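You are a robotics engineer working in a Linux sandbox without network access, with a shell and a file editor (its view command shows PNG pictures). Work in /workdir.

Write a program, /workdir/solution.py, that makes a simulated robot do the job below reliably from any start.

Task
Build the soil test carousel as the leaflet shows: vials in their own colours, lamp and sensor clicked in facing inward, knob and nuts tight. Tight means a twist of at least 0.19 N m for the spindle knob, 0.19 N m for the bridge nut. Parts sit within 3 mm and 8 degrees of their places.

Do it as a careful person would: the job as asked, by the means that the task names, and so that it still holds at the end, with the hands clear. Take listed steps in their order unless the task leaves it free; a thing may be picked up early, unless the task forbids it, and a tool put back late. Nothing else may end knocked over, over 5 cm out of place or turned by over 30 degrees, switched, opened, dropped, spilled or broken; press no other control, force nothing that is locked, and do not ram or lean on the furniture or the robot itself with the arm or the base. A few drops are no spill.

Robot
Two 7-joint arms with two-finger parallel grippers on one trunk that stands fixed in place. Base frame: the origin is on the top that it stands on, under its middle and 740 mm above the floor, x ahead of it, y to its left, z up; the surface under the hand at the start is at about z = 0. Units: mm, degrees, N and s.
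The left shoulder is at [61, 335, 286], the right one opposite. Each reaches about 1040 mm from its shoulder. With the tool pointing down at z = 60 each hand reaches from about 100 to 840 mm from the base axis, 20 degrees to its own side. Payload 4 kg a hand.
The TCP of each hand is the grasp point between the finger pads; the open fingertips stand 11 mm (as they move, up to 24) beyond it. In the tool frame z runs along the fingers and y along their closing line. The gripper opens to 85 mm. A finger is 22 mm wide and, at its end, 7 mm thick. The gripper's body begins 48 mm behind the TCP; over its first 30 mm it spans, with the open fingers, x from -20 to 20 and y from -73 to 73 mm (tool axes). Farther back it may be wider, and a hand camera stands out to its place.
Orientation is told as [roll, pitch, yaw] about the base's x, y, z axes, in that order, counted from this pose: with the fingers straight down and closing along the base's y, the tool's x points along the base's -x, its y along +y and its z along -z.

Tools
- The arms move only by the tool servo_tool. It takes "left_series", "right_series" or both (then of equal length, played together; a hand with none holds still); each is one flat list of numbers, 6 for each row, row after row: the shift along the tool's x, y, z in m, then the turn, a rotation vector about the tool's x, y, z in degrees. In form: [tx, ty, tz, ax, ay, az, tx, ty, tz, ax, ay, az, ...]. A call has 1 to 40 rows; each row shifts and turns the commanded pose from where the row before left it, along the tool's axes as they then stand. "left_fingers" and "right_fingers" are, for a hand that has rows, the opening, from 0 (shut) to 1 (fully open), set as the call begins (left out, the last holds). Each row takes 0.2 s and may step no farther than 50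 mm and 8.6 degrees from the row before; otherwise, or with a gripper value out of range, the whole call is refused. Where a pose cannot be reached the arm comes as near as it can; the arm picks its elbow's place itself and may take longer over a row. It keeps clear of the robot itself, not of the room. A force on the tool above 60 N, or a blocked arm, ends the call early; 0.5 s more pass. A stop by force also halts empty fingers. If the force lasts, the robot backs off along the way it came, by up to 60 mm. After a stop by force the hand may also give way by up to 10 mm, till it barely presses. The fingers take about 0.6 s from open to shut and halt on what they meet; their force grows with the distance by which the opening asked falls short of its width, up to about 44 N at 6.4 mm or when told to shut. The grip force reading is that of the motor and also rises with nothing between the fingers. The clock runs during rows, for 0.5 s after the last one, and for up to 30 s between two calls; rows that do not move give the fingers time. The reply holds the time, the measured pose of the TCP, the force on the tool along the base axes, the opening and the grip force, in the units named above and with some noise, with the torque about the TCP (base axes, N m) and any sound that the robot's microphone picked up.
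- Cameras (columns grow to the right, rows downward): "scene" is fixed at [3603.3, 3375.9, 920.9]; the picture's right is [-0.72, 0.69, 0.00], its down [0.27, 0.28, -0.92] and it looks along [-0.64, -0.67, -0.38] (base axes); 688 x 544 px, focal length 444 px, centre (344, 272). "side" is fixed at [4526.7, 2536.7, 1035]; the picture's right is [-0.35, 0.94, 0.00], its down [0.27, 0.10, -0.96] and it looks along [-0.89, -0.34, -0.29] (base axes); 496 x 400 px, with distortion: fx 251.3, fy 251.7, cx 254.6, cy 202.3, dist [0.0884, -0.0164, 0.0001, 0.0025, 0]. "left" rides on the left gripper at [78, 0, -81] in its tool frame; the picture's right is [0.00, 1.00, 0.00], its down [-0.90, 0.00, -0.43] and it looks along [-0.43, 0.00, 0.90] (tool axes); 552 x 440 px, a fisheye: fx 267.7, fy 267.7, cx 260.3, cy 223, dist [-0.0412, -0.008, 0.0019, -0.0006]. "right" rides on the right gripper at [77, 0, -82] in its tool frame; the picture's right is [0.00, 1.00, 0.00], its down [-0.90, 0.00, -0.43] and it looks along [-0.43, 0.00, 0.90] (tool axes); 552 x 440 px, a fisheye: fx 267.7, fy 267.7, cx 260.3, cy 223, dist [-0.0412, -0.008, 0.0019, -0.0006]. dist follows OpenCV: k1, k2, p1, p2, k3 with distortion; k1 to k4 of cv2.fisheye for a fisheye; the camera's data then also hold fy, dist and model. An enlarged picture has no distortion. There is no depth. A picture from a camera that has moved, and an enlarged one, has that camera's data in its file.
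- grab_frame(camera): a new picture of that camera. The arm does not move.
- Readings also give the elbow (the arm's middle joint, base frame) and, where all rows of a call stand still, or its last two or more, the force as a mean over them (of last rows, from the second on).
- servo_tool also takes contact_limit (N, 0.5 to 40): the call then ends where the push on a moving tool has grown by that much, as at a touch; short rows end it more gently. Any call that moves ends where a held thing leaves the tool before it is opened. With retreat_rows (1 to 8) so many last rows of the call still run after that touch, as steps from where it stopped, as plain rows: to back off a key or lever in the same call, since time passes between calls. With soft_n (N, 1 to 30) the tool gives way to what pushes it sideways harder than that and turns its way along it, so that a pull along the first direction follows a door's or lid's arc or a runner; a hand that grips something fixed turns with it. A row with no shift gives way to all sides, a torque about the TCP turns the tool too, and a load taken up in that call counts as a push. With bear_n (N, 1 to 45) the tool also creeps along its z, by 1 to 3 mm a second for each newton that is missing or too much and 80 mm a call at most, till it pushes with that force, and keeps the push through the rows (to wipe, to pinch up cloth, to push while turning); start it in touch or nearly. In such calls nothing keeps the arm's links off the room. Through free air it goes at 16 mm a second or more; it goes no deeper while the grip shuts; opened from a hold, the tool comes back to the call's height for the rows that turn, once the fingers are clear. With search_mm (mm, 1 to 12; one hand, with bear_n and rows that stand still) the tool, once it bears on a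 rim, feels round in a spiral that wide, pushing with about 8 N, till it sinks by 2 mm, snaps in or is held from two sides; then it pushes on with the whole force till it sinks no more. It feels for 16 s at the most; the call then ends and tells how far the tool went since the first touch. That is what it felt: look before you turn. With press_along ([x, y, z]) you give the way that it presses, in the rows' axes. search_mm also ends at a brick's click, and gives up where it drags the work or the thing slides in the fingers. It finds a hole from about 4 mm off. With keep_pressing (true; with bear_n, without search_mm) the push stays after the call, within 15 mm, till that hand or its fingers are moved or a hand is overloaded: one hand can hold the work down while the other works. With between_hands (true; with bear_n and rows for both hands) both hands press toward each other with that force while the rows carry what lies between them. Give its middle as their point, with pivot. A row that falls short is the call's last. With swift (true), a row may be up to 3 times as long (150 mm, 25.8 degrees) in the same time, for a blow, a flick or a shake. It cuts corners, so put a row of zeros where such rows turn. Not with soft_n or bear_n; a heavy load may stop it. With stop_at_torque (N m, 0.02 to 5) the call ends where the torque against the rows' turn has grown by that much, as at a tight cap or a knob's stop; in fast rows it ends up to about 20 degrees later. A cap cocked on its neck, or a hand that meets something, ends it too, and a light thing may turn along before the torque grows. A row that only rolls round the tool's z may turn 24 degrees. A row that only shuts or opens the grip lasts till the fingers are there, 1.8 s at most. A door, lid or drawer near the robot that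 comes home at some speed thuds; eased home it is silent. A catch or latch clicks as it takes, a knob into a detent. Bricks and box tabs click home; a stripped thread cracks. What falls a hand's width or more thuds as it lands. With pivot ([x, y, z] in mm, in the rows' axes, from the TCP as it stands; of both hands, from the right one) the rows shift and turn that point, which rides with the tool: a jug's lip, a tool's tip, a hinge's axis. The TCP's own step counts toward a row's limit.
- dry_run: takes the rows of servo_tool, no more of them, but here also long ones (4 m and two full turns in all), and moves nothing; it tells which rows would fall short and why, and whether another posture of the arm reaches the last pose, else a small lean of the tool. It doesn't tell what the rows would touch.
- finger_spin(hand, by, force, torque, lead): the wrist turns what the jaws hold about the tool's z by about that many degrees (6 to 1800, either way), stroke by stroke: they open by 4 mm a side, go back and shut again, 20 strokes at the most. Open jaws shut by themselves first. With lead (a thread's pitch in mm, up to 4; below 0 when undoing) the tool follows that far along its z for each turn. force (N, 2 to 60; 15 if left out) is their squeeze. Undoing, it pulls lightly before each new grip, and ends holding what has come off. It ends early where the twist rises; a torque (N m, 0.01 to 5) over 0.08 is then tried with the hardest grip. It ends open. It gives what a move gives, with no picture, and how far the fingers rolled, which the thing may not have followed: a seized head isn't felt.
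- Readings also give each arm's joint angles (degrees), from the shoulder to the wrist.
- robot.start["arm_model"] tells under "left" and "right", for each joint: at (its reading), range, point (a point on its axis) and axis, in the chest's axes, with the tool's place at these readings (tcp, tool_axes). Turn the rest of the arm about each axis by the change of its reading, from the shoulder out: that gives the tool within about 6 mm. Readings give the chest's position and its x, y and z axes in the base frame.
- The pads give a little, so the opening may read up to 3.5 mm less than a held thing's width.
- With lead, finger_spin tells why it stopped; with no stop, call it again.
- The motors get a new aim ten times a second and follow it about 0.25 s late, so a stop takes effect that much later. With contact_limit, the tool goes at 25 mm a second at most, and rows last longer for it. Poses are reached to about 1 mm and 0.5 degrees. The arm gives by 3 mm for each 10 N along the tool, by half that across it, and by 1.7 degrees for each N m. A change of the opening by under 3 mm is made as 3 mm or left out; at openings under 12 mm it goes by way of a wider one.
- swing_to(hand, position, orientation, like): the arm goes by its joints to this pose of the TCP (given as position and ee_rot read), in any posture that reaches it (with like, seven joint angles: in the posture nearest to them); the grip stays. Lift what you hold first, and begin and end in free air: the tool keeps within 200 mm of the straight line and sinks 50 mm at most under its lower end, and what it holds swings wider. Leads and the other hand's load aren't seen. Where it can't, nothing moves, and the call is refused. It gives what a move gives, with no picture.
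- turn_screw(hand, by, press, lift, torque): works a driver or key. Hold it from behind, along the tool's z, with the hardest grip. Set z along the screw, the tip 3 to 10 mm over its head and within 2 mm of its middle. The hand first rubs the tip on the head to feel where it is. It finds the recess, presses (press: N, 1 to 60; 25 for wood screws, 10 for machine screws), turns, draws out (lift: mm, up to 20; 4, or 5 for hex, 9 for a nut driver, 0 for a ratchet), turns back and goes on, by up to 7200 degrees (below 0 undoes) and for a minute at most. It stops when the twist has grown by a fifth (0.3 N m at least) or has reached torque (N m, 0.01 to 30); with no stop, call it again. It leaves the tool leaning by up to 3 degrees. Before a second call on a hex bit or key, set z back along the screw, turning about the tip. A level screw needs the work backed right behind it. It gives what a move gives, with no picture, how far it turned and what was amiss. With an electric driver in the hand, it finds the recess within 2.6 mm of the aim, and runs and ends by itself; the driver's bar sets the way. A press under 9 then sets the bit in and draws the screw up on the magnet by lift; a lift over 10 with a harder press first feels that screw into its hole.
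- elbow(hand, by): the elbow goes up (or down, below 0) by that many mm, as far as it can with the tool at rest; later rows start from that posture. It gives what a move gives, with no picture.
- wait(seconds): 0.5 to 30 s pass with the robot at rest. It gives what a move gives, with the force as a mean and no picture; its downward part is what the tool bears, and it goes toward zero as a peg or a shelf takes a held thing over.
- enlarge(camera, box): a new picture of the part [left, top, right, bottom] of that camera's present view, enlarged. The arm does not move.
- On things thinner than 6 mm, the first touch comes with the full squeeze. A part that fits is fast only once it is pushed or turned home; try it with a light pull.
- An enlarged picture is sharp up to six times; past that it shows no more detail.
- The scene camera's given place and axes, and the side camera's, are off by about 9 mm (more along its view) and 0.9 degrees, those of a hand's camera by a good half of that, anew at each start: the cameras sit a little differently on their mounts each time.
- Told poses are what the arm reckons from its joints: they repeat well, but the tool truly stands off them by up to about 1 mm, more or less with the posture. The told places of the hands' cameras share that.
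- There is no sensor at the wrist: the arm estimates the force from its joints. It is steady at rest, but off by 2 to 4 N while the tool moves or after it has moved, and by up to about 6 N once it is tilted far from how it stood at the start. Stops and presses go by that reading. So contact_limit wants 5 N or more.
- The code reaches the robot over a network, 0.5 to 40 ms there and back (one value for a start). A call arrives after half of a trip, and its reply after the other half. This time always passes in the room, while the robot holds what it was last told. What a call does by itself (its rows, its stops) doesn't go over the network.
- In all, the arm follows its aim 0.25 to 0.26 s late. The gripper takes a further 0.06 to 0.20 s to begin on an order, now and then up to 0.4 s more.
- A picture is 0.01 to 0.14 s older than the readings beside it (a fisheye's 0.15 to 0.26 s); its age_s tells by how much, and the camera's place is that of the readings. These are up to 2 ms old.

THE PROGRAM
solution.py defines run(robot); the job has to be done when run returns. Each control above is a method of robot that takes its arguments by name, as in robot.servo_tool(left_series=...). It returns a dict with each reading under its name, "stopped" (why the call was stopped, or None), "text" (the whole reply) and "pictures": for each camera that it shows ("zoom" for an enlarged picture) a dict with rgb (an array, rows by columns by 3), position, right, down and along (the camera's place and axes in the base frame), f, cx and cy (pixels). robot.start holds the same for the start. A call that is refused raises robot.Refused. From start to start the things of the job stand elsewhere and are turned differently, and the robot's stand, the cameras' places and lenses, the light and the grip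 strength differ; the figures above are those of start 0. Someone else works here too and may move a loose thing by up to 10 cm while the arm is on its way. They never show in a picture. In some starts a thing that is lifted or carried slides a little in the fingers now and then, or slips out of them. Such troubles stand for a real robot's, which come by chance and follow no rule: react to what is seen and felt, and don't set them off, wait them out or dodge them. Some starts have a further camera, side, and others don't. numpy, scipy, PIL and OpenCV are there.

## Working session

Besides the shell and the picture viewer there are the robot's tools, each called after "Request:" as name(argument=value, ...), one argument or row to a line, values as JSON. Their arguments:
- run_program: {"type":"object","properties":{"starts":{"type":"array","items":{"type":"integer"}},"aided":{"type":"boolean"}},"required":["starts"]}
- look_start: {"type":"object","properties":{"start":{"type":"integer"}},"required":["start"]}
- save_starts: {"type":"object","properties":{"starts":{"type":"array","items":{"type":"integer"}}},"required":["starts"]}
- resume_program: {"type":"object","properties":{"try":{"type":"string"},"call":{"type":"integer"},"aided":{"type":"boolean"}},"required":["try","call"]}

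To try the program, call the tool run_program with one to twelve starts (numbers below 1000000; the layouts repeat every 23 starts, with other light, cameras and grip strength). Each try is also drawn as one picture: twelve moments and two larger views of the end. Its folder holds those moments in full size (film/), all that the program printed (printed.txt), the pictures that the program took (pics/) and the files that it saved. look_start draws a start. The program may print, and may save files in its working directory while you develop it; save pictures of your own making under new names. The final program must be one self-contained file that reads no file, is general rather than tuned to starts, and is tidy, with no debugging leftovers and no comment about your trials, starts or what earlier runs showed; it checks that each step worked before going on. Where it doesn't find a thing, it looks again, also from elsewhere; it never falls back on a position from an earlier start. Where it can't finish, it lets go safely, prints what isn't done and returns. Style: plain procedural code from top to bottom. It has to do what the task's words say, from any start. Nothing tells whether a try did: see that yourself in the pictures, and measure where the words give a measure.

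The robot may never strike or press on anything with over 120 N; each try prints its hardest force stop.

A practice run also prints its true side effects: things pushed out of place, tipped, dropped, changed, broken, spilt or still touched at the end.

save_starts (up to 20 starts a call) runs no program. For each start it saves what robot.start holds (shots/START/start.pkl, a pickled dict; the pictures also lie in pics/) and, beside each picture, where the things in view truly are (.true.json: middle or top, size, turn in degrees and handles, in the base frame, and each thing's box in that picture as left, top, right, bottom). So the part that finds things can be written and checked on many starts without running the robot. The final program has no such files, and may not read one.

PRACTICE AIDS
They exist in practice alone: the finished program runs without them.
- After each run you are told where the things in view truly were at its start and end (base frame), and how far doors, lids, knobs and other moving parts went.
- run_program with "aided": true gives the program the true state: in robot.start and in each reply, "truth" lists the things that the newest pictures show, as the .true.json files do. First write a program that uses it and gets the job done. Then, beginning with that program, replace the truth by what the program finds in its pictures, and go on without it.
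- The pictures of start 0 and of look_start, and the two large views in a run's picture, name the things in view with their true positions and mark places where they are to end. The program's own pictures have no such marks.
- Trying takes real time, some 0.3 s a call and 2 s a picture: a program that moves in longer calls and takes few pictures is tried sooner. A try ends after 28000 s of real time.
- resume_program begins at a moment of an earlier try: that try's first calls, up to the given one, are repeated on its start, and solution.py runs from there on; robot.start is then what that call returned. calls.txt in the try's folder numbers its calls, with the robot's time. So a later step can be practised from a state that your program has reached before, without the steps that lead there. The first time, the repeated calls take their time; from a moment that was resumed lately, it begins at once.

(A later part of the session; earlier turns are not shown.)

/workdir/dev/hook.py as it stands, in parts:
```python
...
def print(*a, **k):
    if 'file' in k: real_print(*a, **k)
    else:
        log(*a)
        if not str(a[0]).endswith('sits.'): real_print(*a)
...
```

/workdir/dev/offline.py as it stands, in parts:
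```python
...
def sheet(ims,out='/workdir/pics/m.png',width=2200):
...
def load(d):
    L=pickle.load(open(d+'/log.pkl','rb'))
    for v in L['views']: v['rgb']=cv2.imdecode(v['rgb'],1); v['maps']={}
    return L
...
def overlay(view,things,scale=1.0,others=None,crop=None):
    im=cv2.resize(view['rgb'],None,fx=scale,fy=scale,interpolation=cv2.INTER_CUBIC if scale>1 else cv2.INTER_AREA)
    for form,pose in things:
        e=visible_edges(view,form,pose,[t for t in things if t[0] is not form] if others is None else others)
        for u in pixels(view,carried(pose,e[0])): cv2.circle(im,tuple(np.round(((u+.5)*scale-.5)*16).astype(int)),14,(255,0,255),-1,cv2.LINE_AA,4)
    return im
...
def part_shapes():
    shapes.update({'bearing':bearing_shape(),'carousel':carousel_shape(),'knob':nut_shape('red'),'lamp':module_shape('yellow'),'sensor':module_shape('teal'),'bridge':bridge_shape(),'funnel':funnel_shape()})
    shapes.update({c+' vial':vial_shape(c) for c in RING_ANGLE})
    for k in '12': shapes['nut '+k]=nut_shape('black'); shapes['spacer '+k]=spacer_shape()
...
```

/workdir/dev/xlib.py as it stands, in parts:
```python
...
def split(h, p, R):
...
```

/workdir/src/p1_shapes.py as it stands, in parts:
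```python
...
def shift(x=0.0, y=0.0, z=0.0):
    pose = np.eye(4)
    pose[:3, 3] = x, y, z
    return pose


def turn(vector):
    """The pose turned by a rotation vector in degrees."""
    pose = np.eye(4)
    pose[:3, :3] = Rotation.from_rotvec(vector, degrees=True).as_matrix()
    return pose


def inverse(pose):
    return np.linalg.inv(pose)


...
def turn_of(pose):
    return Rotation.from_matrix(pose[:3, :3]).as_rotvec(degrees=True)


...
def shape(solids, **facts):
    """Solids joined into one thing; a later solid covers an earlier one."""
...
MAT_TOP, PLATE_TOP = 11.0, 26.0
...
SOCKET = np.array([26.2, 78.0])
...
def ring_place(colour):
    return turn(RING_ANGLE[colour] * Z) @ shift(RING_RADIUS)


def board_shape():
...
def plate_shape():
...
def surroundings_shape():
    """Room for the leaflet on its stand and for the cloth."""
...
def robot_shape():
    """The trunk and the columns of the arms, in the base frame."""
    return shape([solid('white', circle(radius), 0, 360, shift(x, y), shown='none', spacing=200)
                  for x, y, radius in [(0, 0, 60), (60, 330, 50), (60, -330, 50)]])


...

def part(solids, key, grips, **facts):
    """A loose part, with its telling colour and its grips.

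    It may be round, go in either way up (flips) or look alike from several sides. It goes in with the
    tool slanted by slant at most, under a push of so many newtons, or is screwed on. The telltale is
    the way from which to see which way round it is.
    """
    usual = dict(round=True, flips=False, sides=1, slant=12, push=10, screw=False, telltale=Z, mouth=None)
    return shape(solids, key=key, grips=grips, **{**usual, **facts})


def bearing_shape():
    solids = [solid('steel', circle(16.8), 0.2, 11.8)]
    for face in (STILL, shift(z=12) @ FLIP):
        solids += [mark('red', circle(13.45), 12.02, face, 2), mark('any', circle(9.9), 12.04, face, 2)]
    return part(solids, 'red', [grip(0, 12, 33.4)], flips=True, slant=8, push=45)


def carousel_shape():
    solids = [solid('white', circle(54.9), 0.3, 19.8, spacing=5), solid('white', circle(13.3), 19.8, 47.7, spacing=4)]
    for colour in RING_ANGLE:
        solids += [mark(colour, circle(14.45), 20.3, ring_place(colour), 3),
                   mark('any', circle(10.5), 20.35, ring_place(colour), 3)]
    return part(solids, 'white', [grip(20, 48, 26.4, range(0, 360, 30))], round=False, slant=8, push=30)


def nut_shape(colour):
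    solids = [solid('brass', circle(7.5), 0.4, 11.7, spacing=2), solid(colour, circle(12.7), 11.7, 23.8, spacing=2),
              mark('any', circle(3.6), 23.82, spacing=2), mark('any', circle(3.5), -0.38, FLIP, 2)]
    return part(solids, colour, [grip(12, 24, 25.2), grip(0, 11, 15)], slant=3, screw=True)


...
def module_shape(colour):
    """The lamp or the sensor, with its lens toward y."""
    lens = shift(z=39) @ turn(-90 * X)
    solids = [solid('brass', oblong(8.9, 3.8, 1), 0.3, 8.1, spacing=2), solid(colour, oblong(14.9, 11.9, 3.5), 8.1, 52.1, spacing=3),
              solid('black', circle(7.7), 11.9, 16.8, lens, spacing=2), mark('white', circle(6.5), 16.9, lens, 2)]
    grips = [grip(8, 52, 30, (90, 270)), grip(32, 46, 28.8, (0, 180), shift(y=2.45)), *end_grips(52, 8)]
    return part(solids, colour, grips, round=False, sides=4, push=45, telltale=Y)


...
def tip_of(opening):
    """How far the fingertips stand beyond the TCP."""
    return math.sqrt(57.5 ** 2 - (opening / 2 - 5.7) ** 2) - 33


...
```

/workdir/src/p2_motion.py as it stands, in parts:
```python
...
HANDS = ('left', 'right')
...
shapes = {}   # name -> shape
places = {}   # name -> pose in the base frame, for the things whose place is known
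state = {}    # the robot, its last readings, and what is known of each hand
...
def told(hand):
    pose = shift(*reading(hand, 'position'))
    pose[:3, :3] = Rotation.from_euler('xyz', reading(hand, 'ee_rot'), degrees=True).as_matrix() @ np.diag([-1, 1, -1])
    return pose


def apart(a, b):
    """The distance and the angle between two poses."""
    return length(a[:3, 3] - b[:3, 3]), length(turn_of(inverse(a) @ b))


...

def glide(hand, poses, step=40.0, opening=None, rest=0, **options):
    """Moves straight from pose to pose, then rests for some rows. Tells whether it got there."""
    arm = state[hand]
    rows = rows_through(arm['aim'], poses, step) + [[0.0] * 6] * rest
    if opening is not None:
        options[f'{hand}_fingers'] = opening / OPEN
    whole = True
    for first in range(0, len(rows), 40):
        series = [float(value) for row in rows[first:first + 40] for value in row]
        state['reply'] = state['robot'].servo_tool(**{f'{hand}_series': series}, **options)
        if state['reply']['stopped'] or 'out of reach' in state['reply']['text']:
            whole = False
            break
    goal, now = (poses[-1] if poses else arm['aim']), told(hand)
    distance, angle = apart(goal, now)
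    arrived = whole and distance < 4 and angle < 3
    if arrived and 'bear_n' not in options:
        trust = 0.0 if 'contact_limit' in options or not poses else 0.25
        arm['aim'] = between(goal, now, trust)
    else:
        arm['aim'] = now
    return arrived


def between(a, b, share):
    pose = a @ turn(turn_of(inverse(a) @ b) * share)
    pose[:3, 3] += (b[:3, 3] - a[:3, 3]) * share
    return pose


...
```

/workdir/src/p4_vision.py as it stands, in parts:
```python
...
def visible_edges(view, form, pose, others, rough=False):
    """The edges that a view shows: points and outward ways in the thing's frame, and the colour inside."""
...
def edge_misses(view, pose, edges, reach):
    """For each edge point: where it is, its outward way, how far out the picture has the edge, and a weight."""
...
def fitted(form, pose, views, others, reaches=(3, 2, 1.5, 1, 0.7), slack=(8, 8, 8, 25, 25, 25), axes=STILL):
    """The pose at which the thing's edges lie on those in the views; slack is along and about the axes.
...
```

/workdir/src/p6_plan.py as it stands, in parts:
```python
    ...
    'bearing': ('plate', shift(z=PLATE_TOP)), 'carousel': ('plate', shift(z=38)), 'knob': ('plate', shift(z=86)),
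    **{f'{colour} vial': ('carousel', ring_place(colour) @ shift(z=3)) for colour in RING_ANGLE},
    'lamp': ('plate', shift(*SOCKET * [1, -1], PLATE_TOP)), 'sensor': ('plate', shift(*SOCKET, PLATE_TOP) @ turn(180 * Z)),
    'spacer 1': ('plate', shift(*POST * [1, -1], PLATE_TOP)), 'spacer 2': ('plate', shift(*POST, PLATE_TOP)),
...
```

```bash
cd /workdir
python - <<'E'
import re
p='src/p1_shapes.py'; s=open(p).read()
old=s[s.index("def part(solids"):s.index("def bearing_shape")]
new='''def part(solids, key, grips, **facts):
    """A loose part, with its telling colour and its grips.

    It may be round, go in either way up (flips) or look alike from several sides, and goes in with the
    tool slanted by slant at most. One that is screwed down, or pressed home with the fingers open by
    press, first stands proud of its seat. The telltale is the way from which to see how it is turned.
    """
    usual = dict(round=True, flips=False, sides=1, slant=12, screw=False, press=None, proud=0, telltale=Z, mouth=None)
    return shape(solids, key=key, grips=grips, **{**usual, **facts})


'''
s=s.replace(old,new)
s=s.replace("flips=True, slant=8, push=45)","flips=True, slant=8, press=22, proud=55)")
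s=s.replace("round=False, slant=8, push=30)","round=False, slant=8)")
s=s.replace("slant=3, screw=True)","slant=3, screw=True, proud=6.3)")
s=s.replace("sides=4, push=45, telltale=Y)","sides=4, press=0, proud=3, telltale=Y)")
open(p,'w').write(s)

p='src/p2_motion.py'; s=open(p).read()
old=s[s.index("    goal, now = (poses[-1] if poses"):s.index("def between(")]
new='''    goal, now = (poses[-1] if poses else arm['aim']), told(hand)
    distance, angle = apart(goal, now)
    arm['aim'] = between(goal, now, 0.25 if poses and not (loaded or options.get('contact_limit')) else 0) if whole else now
    return whole and distance < 4 and angle < 3


'''
s=s.replace(old,new)
s=s.replace('''def glide(hand, poses, step=40.0, opening=None, rest=0, **options):
    """Moves straight from pose to pose, then rests for some rows. Tells whether it got there."""''','''def glide(hand, poses, step=40.0, opening=None, rest=0, loaded=False, **options):
    """Moves straight from pose to pose, then rests for some rows. Tells whether it got there.

    The rows add to the commanded pose, which is kept as the hand's aim; a loaded arm stays short of it.
    """''')
open(p,'w').write(s)

p='src/p6_plan.py'; s=open(p).read()
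s=s.replace("ring_place(colour) @ shift(z=3))","ring_place(colour) @ shift(z=3.7))")
s=s.replace("""    'lamp': ('plate', shift(*SOCKET * [1, -1], PLATE_TOP)), 'sensor': ('plate', shift(*SOCKET, PLATE_TOP) @ turn(180 * Z)),""","""    'lamp': ('plate', shift(*SOCKET * [1, -1], 27)), 'sensor': ('plate', shift(*SOCKET, 27) @ turn(180 * Z)),""")
open(p,'w').write(s)
E
grep -n "heard" runs/013_start6/log.txt | cut -c1-300; awk '/MOVE spacer 1/{f=1} f' runs/013_start6/log.txt | grep -v "stops so far" | cut -c1-210 | head -50
```

```text
201:[488 939s]     r {'bear_n': 45} [ 26.1 -75.4  90. ] [-0.3, -10.3, -90.0] F [-18.3, -1.2, 44.7] w 29.9  heard: snap
236:[571 1085s]     r {'bear_n': 45} [26.2 79.5 80.1] [1.7, 5.1, -90.1] F [-8.1, -9.1, 39.4] w 30.2  heard: snap
[580 1098s] MOVE spacer 1 right seat cost 0.5 lean 0/0 w18/33 grasp [ 0.   0.  53.4] from (-89.6,-313.6,11.3 t0.0) to (-38.8,-74.0,26.0 t0.0) cpu 93
[583 1108s]   fit still_there 75/109 d [ 1.13 -0.27 -0.03] rot [-0.1 -0.2  0.1]
[584 1108s]     r {'contact_limit': 10} [ -89.4 -313.8   89.4] [0.1, -0.1, 104.1] F [0.2, 2.7, -0.1] w 33.1  
[585 1110s]     r {'contact_limit': 10} [ -88.7 -313.7   64.8] [0.0, -0.1, 104.1] F [-0.3, 1.2, -0.3] w 33.1  
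[587 1113s]     r {} [ -89.8 -313.8   65.1] [0.0, -0.1, 104.1] F [0.1, 1.7, -1.0] w 18.0  
[591 1120s]   fit measured_grasp 33/110 d [-0.94 -0.16 -0.26] rot [-0.1  2.1 -0. ]
[591 1120s]   fit measured_grasp 30/111 d [-3.83 -0.08  8.65] rot [ 0.1  8.9 -0. ]
[592 1120s]   fit insert 103/182 d [ 0.61 -0.79 -0.08] rot [-0.  -0.   0.1]
[596 1123s]     r {'contact_limit': 7} [-38.3 -72.4 179.8] [-0.3, -2.0, -125.4] F [0.9, 0.3, 1.0] w 18.0 stopped in row 3 (right hand): F~ was asked; the commanded pose now l 
[597 1124s]     r {'bear_n': 10} [-37.3 -72.2 179.8] [-0.3, -2.0, -125.4] F [-0.6, -0.7, 9.8] w 18.0  
[598 1133s]     r {'bear_n': 10, 'search_mm': 3} [-41.2 -76.4 164.7] [-0.3, -0.9, -125.5] F [0.0, 2.0, 0.8] w 18.0 stopped in row 5 (right hand): it sank and bears again, or is held from two sides; the commande
[598 1143s]   insert spacer 1 False (-41.6,-76.4,111.6 t1.2)
[602 1148s]   fit measured_grasp 25/96 d [-0.35 -0.04 -0.07] rot [-0.   1.9 -0. ]
[602 1148s]   fit measured_grasp 29/96 d [ 2.15 -0.04 -0.46] rot [-0.   5.6  0.1]
[603 1148s]   fit insert 109/221 d [ 0.28 -0.83 -0.05] rot [ 0.  0. -0.]
[606 1151s]     r {'contact_limit': 7} [-37.7 -76.1 179.5] [-0.4, -3.9, 114.3] F [-1.8, 1.4, -0.1] w 18.0 stopped in row 3 (right hand): F~ was asked; the commanded pose now l 
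[607 1152s]     r {'bear_n': 10} [-37.4 -75.5 179.4] [-0.6, -4.1, 114.3] F [-2.7, 1.3, 9.7] w 18.0  
[608 1160s]     r {'bear_n': 10, 'search_mm': 3} [-39.2 -75.1  98.4] [-1.1, -5.3, 113.9] F [-1.6, 0.1, -0.9] w 18.0  the right tool went since the first touch: [-1.9, 0.5, -81.3]
[608 1172s]   insert spacer 1 False (-39.5,-71.6,45.5 t1.6)
[612 1177s]   fit measured_grasp 29/97 d [ 1.16 -0.16  0.23] rot [ 0.3  0.5 -0. ]
[612 1177s]   fit measured_grasp 28/82 d [-9.06 -0.07  6.33] rot [ 0.6 19.2  0.4]
[613 1177s]   fit insert 114/223 d [ 0.08 -0.28 -0.03] rot [0. 0. 0.]
[619 1182s]     r {'contact_limit': 7} [-38.9 -74.5  80.1] [0.2, -4.7, 114.5] F [-1.2, -1.6, 2.3] w 18.0  
[619 1190s]   insert spacer 1 True (-39.1,-73.1,26.8 t0.2)
[628 1200s]   fit follow_plate 49/79 d [0.22 0.37 0.  ] rot [-0.   0.   0.1]
[628 1200s]   search spacer 1 2 (-38.7,-74.5,25.3 t0.0) [0.09 0.54] 113.0
[631 1205s]   fit follow_plate 48/86 d [ 0.09 -0.27  0.  ] rot [-0.  0.  0.]
[631 1205s]   search spacer 1 3 (-39.0,-74.4,25.7 t0.0) [0.04 0.46] 107.6
[631 1205s] FIND ['spacer 1'] [448.7  -74.5   67.35]
[641 1226s]   search spacer 1 3 (-137.3,-174.7,8.1 t88.9) [-0.07  0.54] 102.6
[647 1235s]   search spacer 1 2 None [0 0] 0.0
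[652 1252s]   search spacer 1 3 None [0 0] 0.0
[684 1304s]   search spacer 1 10 (-215.1,-168.5,109.4 t105.1) [0.09 0.32] 8.1
[690 1318s]   search spacer 1 2 None [0 0] 0.0
[694 1330s]   search spacer 1 3 None [0 0] 0.0
[780 1452s]   search spacer 1 28 (-185.1,-38.8,57.9 t46.4) [0.18 0.25] 9.6
[786 1467s]   search spacer 1 2 None [0 0] 0.0
[791 1482s]   search spacer 1 3 None [0 0] 0.0
[791 1482s] FIND ['spacer 1'] None
[821 1520s]   search spacer 1 10 None [0 0] 0.0
[907 1641s]   search spacer 1 28 None [0 0] 0.0
[908 1647s] Not done: spacer 1, spacer 2, bridge, nut 1, nut 2, funnel.
```

```bash
cd /workdir && cat > dev/v2.py <<'E'
exec(open('/workdir/dev/offline.py').read())
def world(folder):
    shapes.update(board=board_shape(), plate=plate_shape(), surroundings=surroundings_shape(), robot=robot_shape()); part_shapes()
    C=pickle.load(open(folder+'/cameras.pkl','rb')); S=pickle.load(open(sorted(glob.glob(folder+'/states/*.pkl'))[0],'rb'))
    for h in HANDS: state[h]={**C[h],**S['arms'][h]}
def opened(f):
    D=pickle.load(open(f,'rb')); D['view'].update(rgb=cv2.imdecode(D['rgb'],1),maps={}); places.clear(); places.update(D['places']); return D
if __name__=='__main__':
    ims=[]
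    for f in sys.argv[1:]:
        world(f.split('/views')[0]); D=opened(f)
        ims.append(overlay(D['view'],[(shapes[D['name']],D['pose'])]))
    sheet(ims,width=1700)
E
python dev/v2.py runs/013_start6/views/{0583,0591,0592,0602,0612,0277}*
```

```text
(no output)
```

View /workdir/pics/m.png

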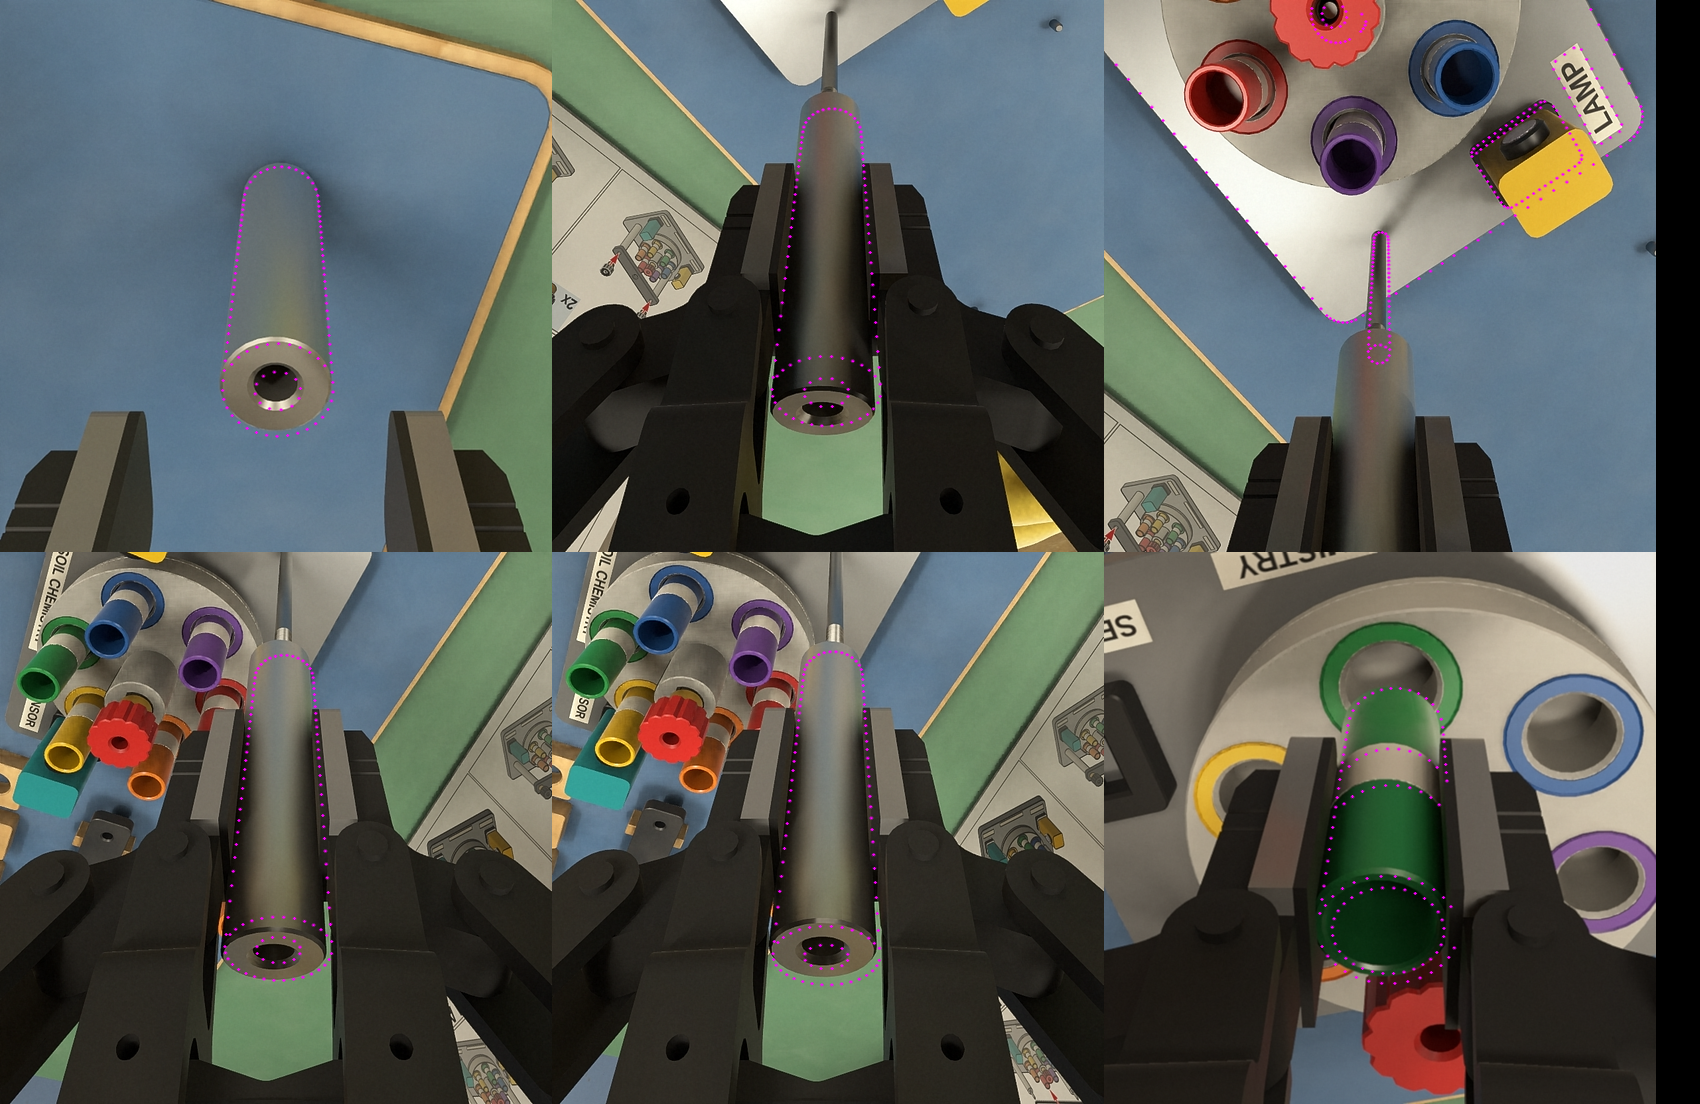

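```bash
cd /workdir && cat > dev/v3.py <<'E'
__name__='x'
exec(open('/workdir/dev/v2.py').read())
def in_hand(view, form, pose):
    tool = view['tool']
    pads = tool @ shift(z=tip_of(view['opening']) - 10)
    starts = []
    for angle in range(-32, 33, 4):
        swung = pads @ turn(angle * Y) @ inverse(pads) @ pose
        edges = visible_edges(view, form, swung, [])
        for x, z in itertools.product((-4.5, -3, -1.5, 0, 1.5, 3, 4.5), (-4, 0, 4, 8, 12)):
            start = shift(*tool[:3, :3] @ [x, 0, z]) @ swung
            _, _, miss, strength, _ = edge_misses(view, start, edges, 1.5)
            starts.append((np.sqrt(strength) @ np.exp(-miss ** 2), len(starts), start))
    fits = [fitted(form, start, [view], [], (1.5, 1, 0.7, 0.7), (2, 0.2, 2, 0.3, 3, 0.3), tool) for _, _, start in sorted(starts)[-8:]]
    firm = fitted(form, pose, [view], [], (2, 1.5, 1, 0.7), (0.5, 0.2, 0.15, 0.3, 0.5, 0.3), tool)
    return firm, sorted(fits, key=lambda f: -f[1])
ims=[]
for f in sys.argv[2:]:
    world(f.split('/views')[0]); D=opened(f); v=D['view']; form=shapes[D['name']]; pose=D['pose']
    t=time.time(); firm,fits=in_hand(v,form,pose); t=time.time()-t
    def d(r):
        pads = v['tool'] @ shift(z=tip_of(v['opening']) - 10)
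        q=inverse(pads)@r[0]@inverse(pose)@pads
        return f'{r[1]:.0f}/{r[2]:.0f} x{q[0,3]:.1f} z{q[2,3]:.1f} a{turn_of(q)[1]:.1f}'
    print(f.split('runs/')[1][:28].replace('/views',''),D['name'],f'{t:.1f}s firm',d(firm),'|',' | '.join(d(r) for r in fits[:3]))
    if sys.argv[1] in D['name']: ims.append(overlay(v,[(form,fits[0][0])]))
if ims: sheet(ims,width=1700)
E
OMP_NUM_THREADS=1 timeout 500 python dev/v3.py spacer runs/013_start6/views/*measured* runs/013_start1/views/0{18,21}*measured*
```

```text
013_start6/0188_measur bearing 0.8s firm 59/110 x-1.6 z-0.1 a0.0 | 59/110 x-2.0 z0.4 a-0.5 | 58/111 x-2.3 z0.7 a-0.8 | 58/111 x-2.4 z0.8 a-1.1
013_start6/0217_measur carousel 1.2s firm 267/394 x0.7 z-0.1 a-0.2 | 271/397 x0.8 z-0.3 a-0.1 | 269/395 x0.7 z-0.3 a-0.1 | 269/394 x0.8 z-0.3 a-0.1
013_start6/0247_measur knob 0.5s firm 37/80 x2.8 z0.2 a-0.3 | 41/80 x2.2 z1.4 a-0.7 | 40/78 x1.6 z2.2 a-1.2 | 40/78 x2.2 z1.4 a-1.3
013_start6/0277_measur green vial 0.7s firm 63/122 x0.9 z0.1 a-1.0 | 63/122 x0.7 z0.3 a-1.1 | 63/123 x0.6 z0.5 a-0.8 | 63/122 x0.7 z0.3 a-1.1
013_start6/0304_measur yellow vial 0.8s firm 59/144 x0.2 z-0.0 a0.0 | 59/144 x0.7 z-0.6 a-0.2 | 59/144 x0.7 z-0.6 a-0.3 | 59/144 x1.4 z-1.5 a-0.8
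013_start6/0331_measur orange vial 0.7s firm 64/123 x-0.5 z0.0 a-0.3 | 66/124 x-0.7 z0.3 a-0.3 | 66/123 x-0.7 z0.3 a-0.6 | 64/123 x-0.4 z-0.1 a-0.9
013_start6/0354_measur red vial 0.9s firm 70/141 x1.2 z0.1 a-0.5 | 70/142 x1.8 z-0.8 a-1.0 | 70/140 x1.4 z-0.2 a-0.7 | 69/139 x1.4 z-0.2 a-0.7
013_start6/0381_measur purple vial 0.6s firm 53/124 x-2.1 z-0.2 a-0.0 | 55/124 x-1.6 z-0.9 a-0.7 | 53/123 x-1.3 z-1.4 a-1.0 | 53/124 x1.7 z-6.3 a-2.3
013_start6/0407_measur blue vial 0.5s firm 62/121 x-0.7 z-0.1 a-0.1 | 62/122 x-0.1 z-0.9 a-0.5 | 62/121 x-0.0 z-0.9 a-0.5 | 62/121 x-0.1 z-0.9 a-0.5
013_start6/0434_measur lamp 0.8s firm 89/152 x0.8 z-0.0 a-1.0 | 103/162 x1.1 z-0.2 a-2.1 | 93/152 x0.9 z-0.0 a-1.8 | 92/153 x1.0 z-0.1 a-1.7
013_start6/0459_measur lamp 0.5s firm 48/61 x1.6 z-0.0 a-0.6 | 47/107 x-0.3 z-5.0 a-14.1 | 47/163 x0.7 z-5.4 a-25.1 | 46/163 x0.3 z-5.4 a-26.7
013_start6/0482_measur lamp 0.8s firm 78/151 x0.7 z0.1 a0.3 | 78/151 x0.7 z0.1 a0.7 | 78/151 x0.7 z0.0 a0.7 | 78/151 x0.6 z0.3 a0.7
013_start6/0512_measur sensor 0.7s firm 36/91 x-1.1 z-0.1 a0.3 | 53/94 x0.4 z-2.6 a0.5 | 52/93 x0.4 z-2.6 a0.5 | 52/92 x0.5 z-2.8 a0.4
013_start6/0535_measur sensor 0.6s firm 54/84 x0.6 z-0.0 a-0.9 | 55/84 x0.6 z-0.2 a-1.6 | 55/84 x0.5 z0.1 a-1.1 | 55/84 x0.7 z-0.3 a-1.7
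013_start6/0561_measur sensor 0.9s firm 47/82 x0.6 z0.1 a-0.4 | 48/82 x0.3 z0.5 a-0.3 | 48/82 x0.4 z0.4 a-0.3 | 47/82 x0.3 z0.5 a-0.2
013_start6/0591_measur spacer 1 0.8s firm 32/97 x-1.7 z-0.3 a0.8 | 55/111 x1.1 z-0.4 a8.5 | 53/98 x0.9 z-0.2 a8.8 | 52/97 x-0.5 z0.8 a10.5
013_start6/0602_measur spacer 1 0.8s firm 26/92 x-0.1 z0.0 a0.1 | 41/95 x2.7 z-0.6 a5.2 | 41/110 x7.7 z-2.9 a8.7 | 40/95 x3.3 z-1.2 a4.6
013_start6/0612_measur spacer 1 0.6s firm 34/96 x1.8 z0.2 a0.4 | 46/95 x3.0 z-0.2 a1.0 | 46/97 x1.8 z0.7 a2.6 | 46/96 x1.8 z0.7 a2.6
013_start1/0187_measur bearing 0.6s firm 50/96 x-0.6 z-0.1 a-0.1 | 62/96 x1.2 z-2.7 a0.1 | 61/96 x1.1 z-2.1 a-2.7 | 61/96 x2.1 z-0.6 a-21.6
013_start1/0211_measur bearing 0.7s firm 59/116 x1.4 z0.1 a-0.1 | 61/116 x1.7 z-0.2 a-0.0 | 61/116 x1.6 z-0.1 a-0.4 | 61/116 x1.4 z0.2 a-0.8
```

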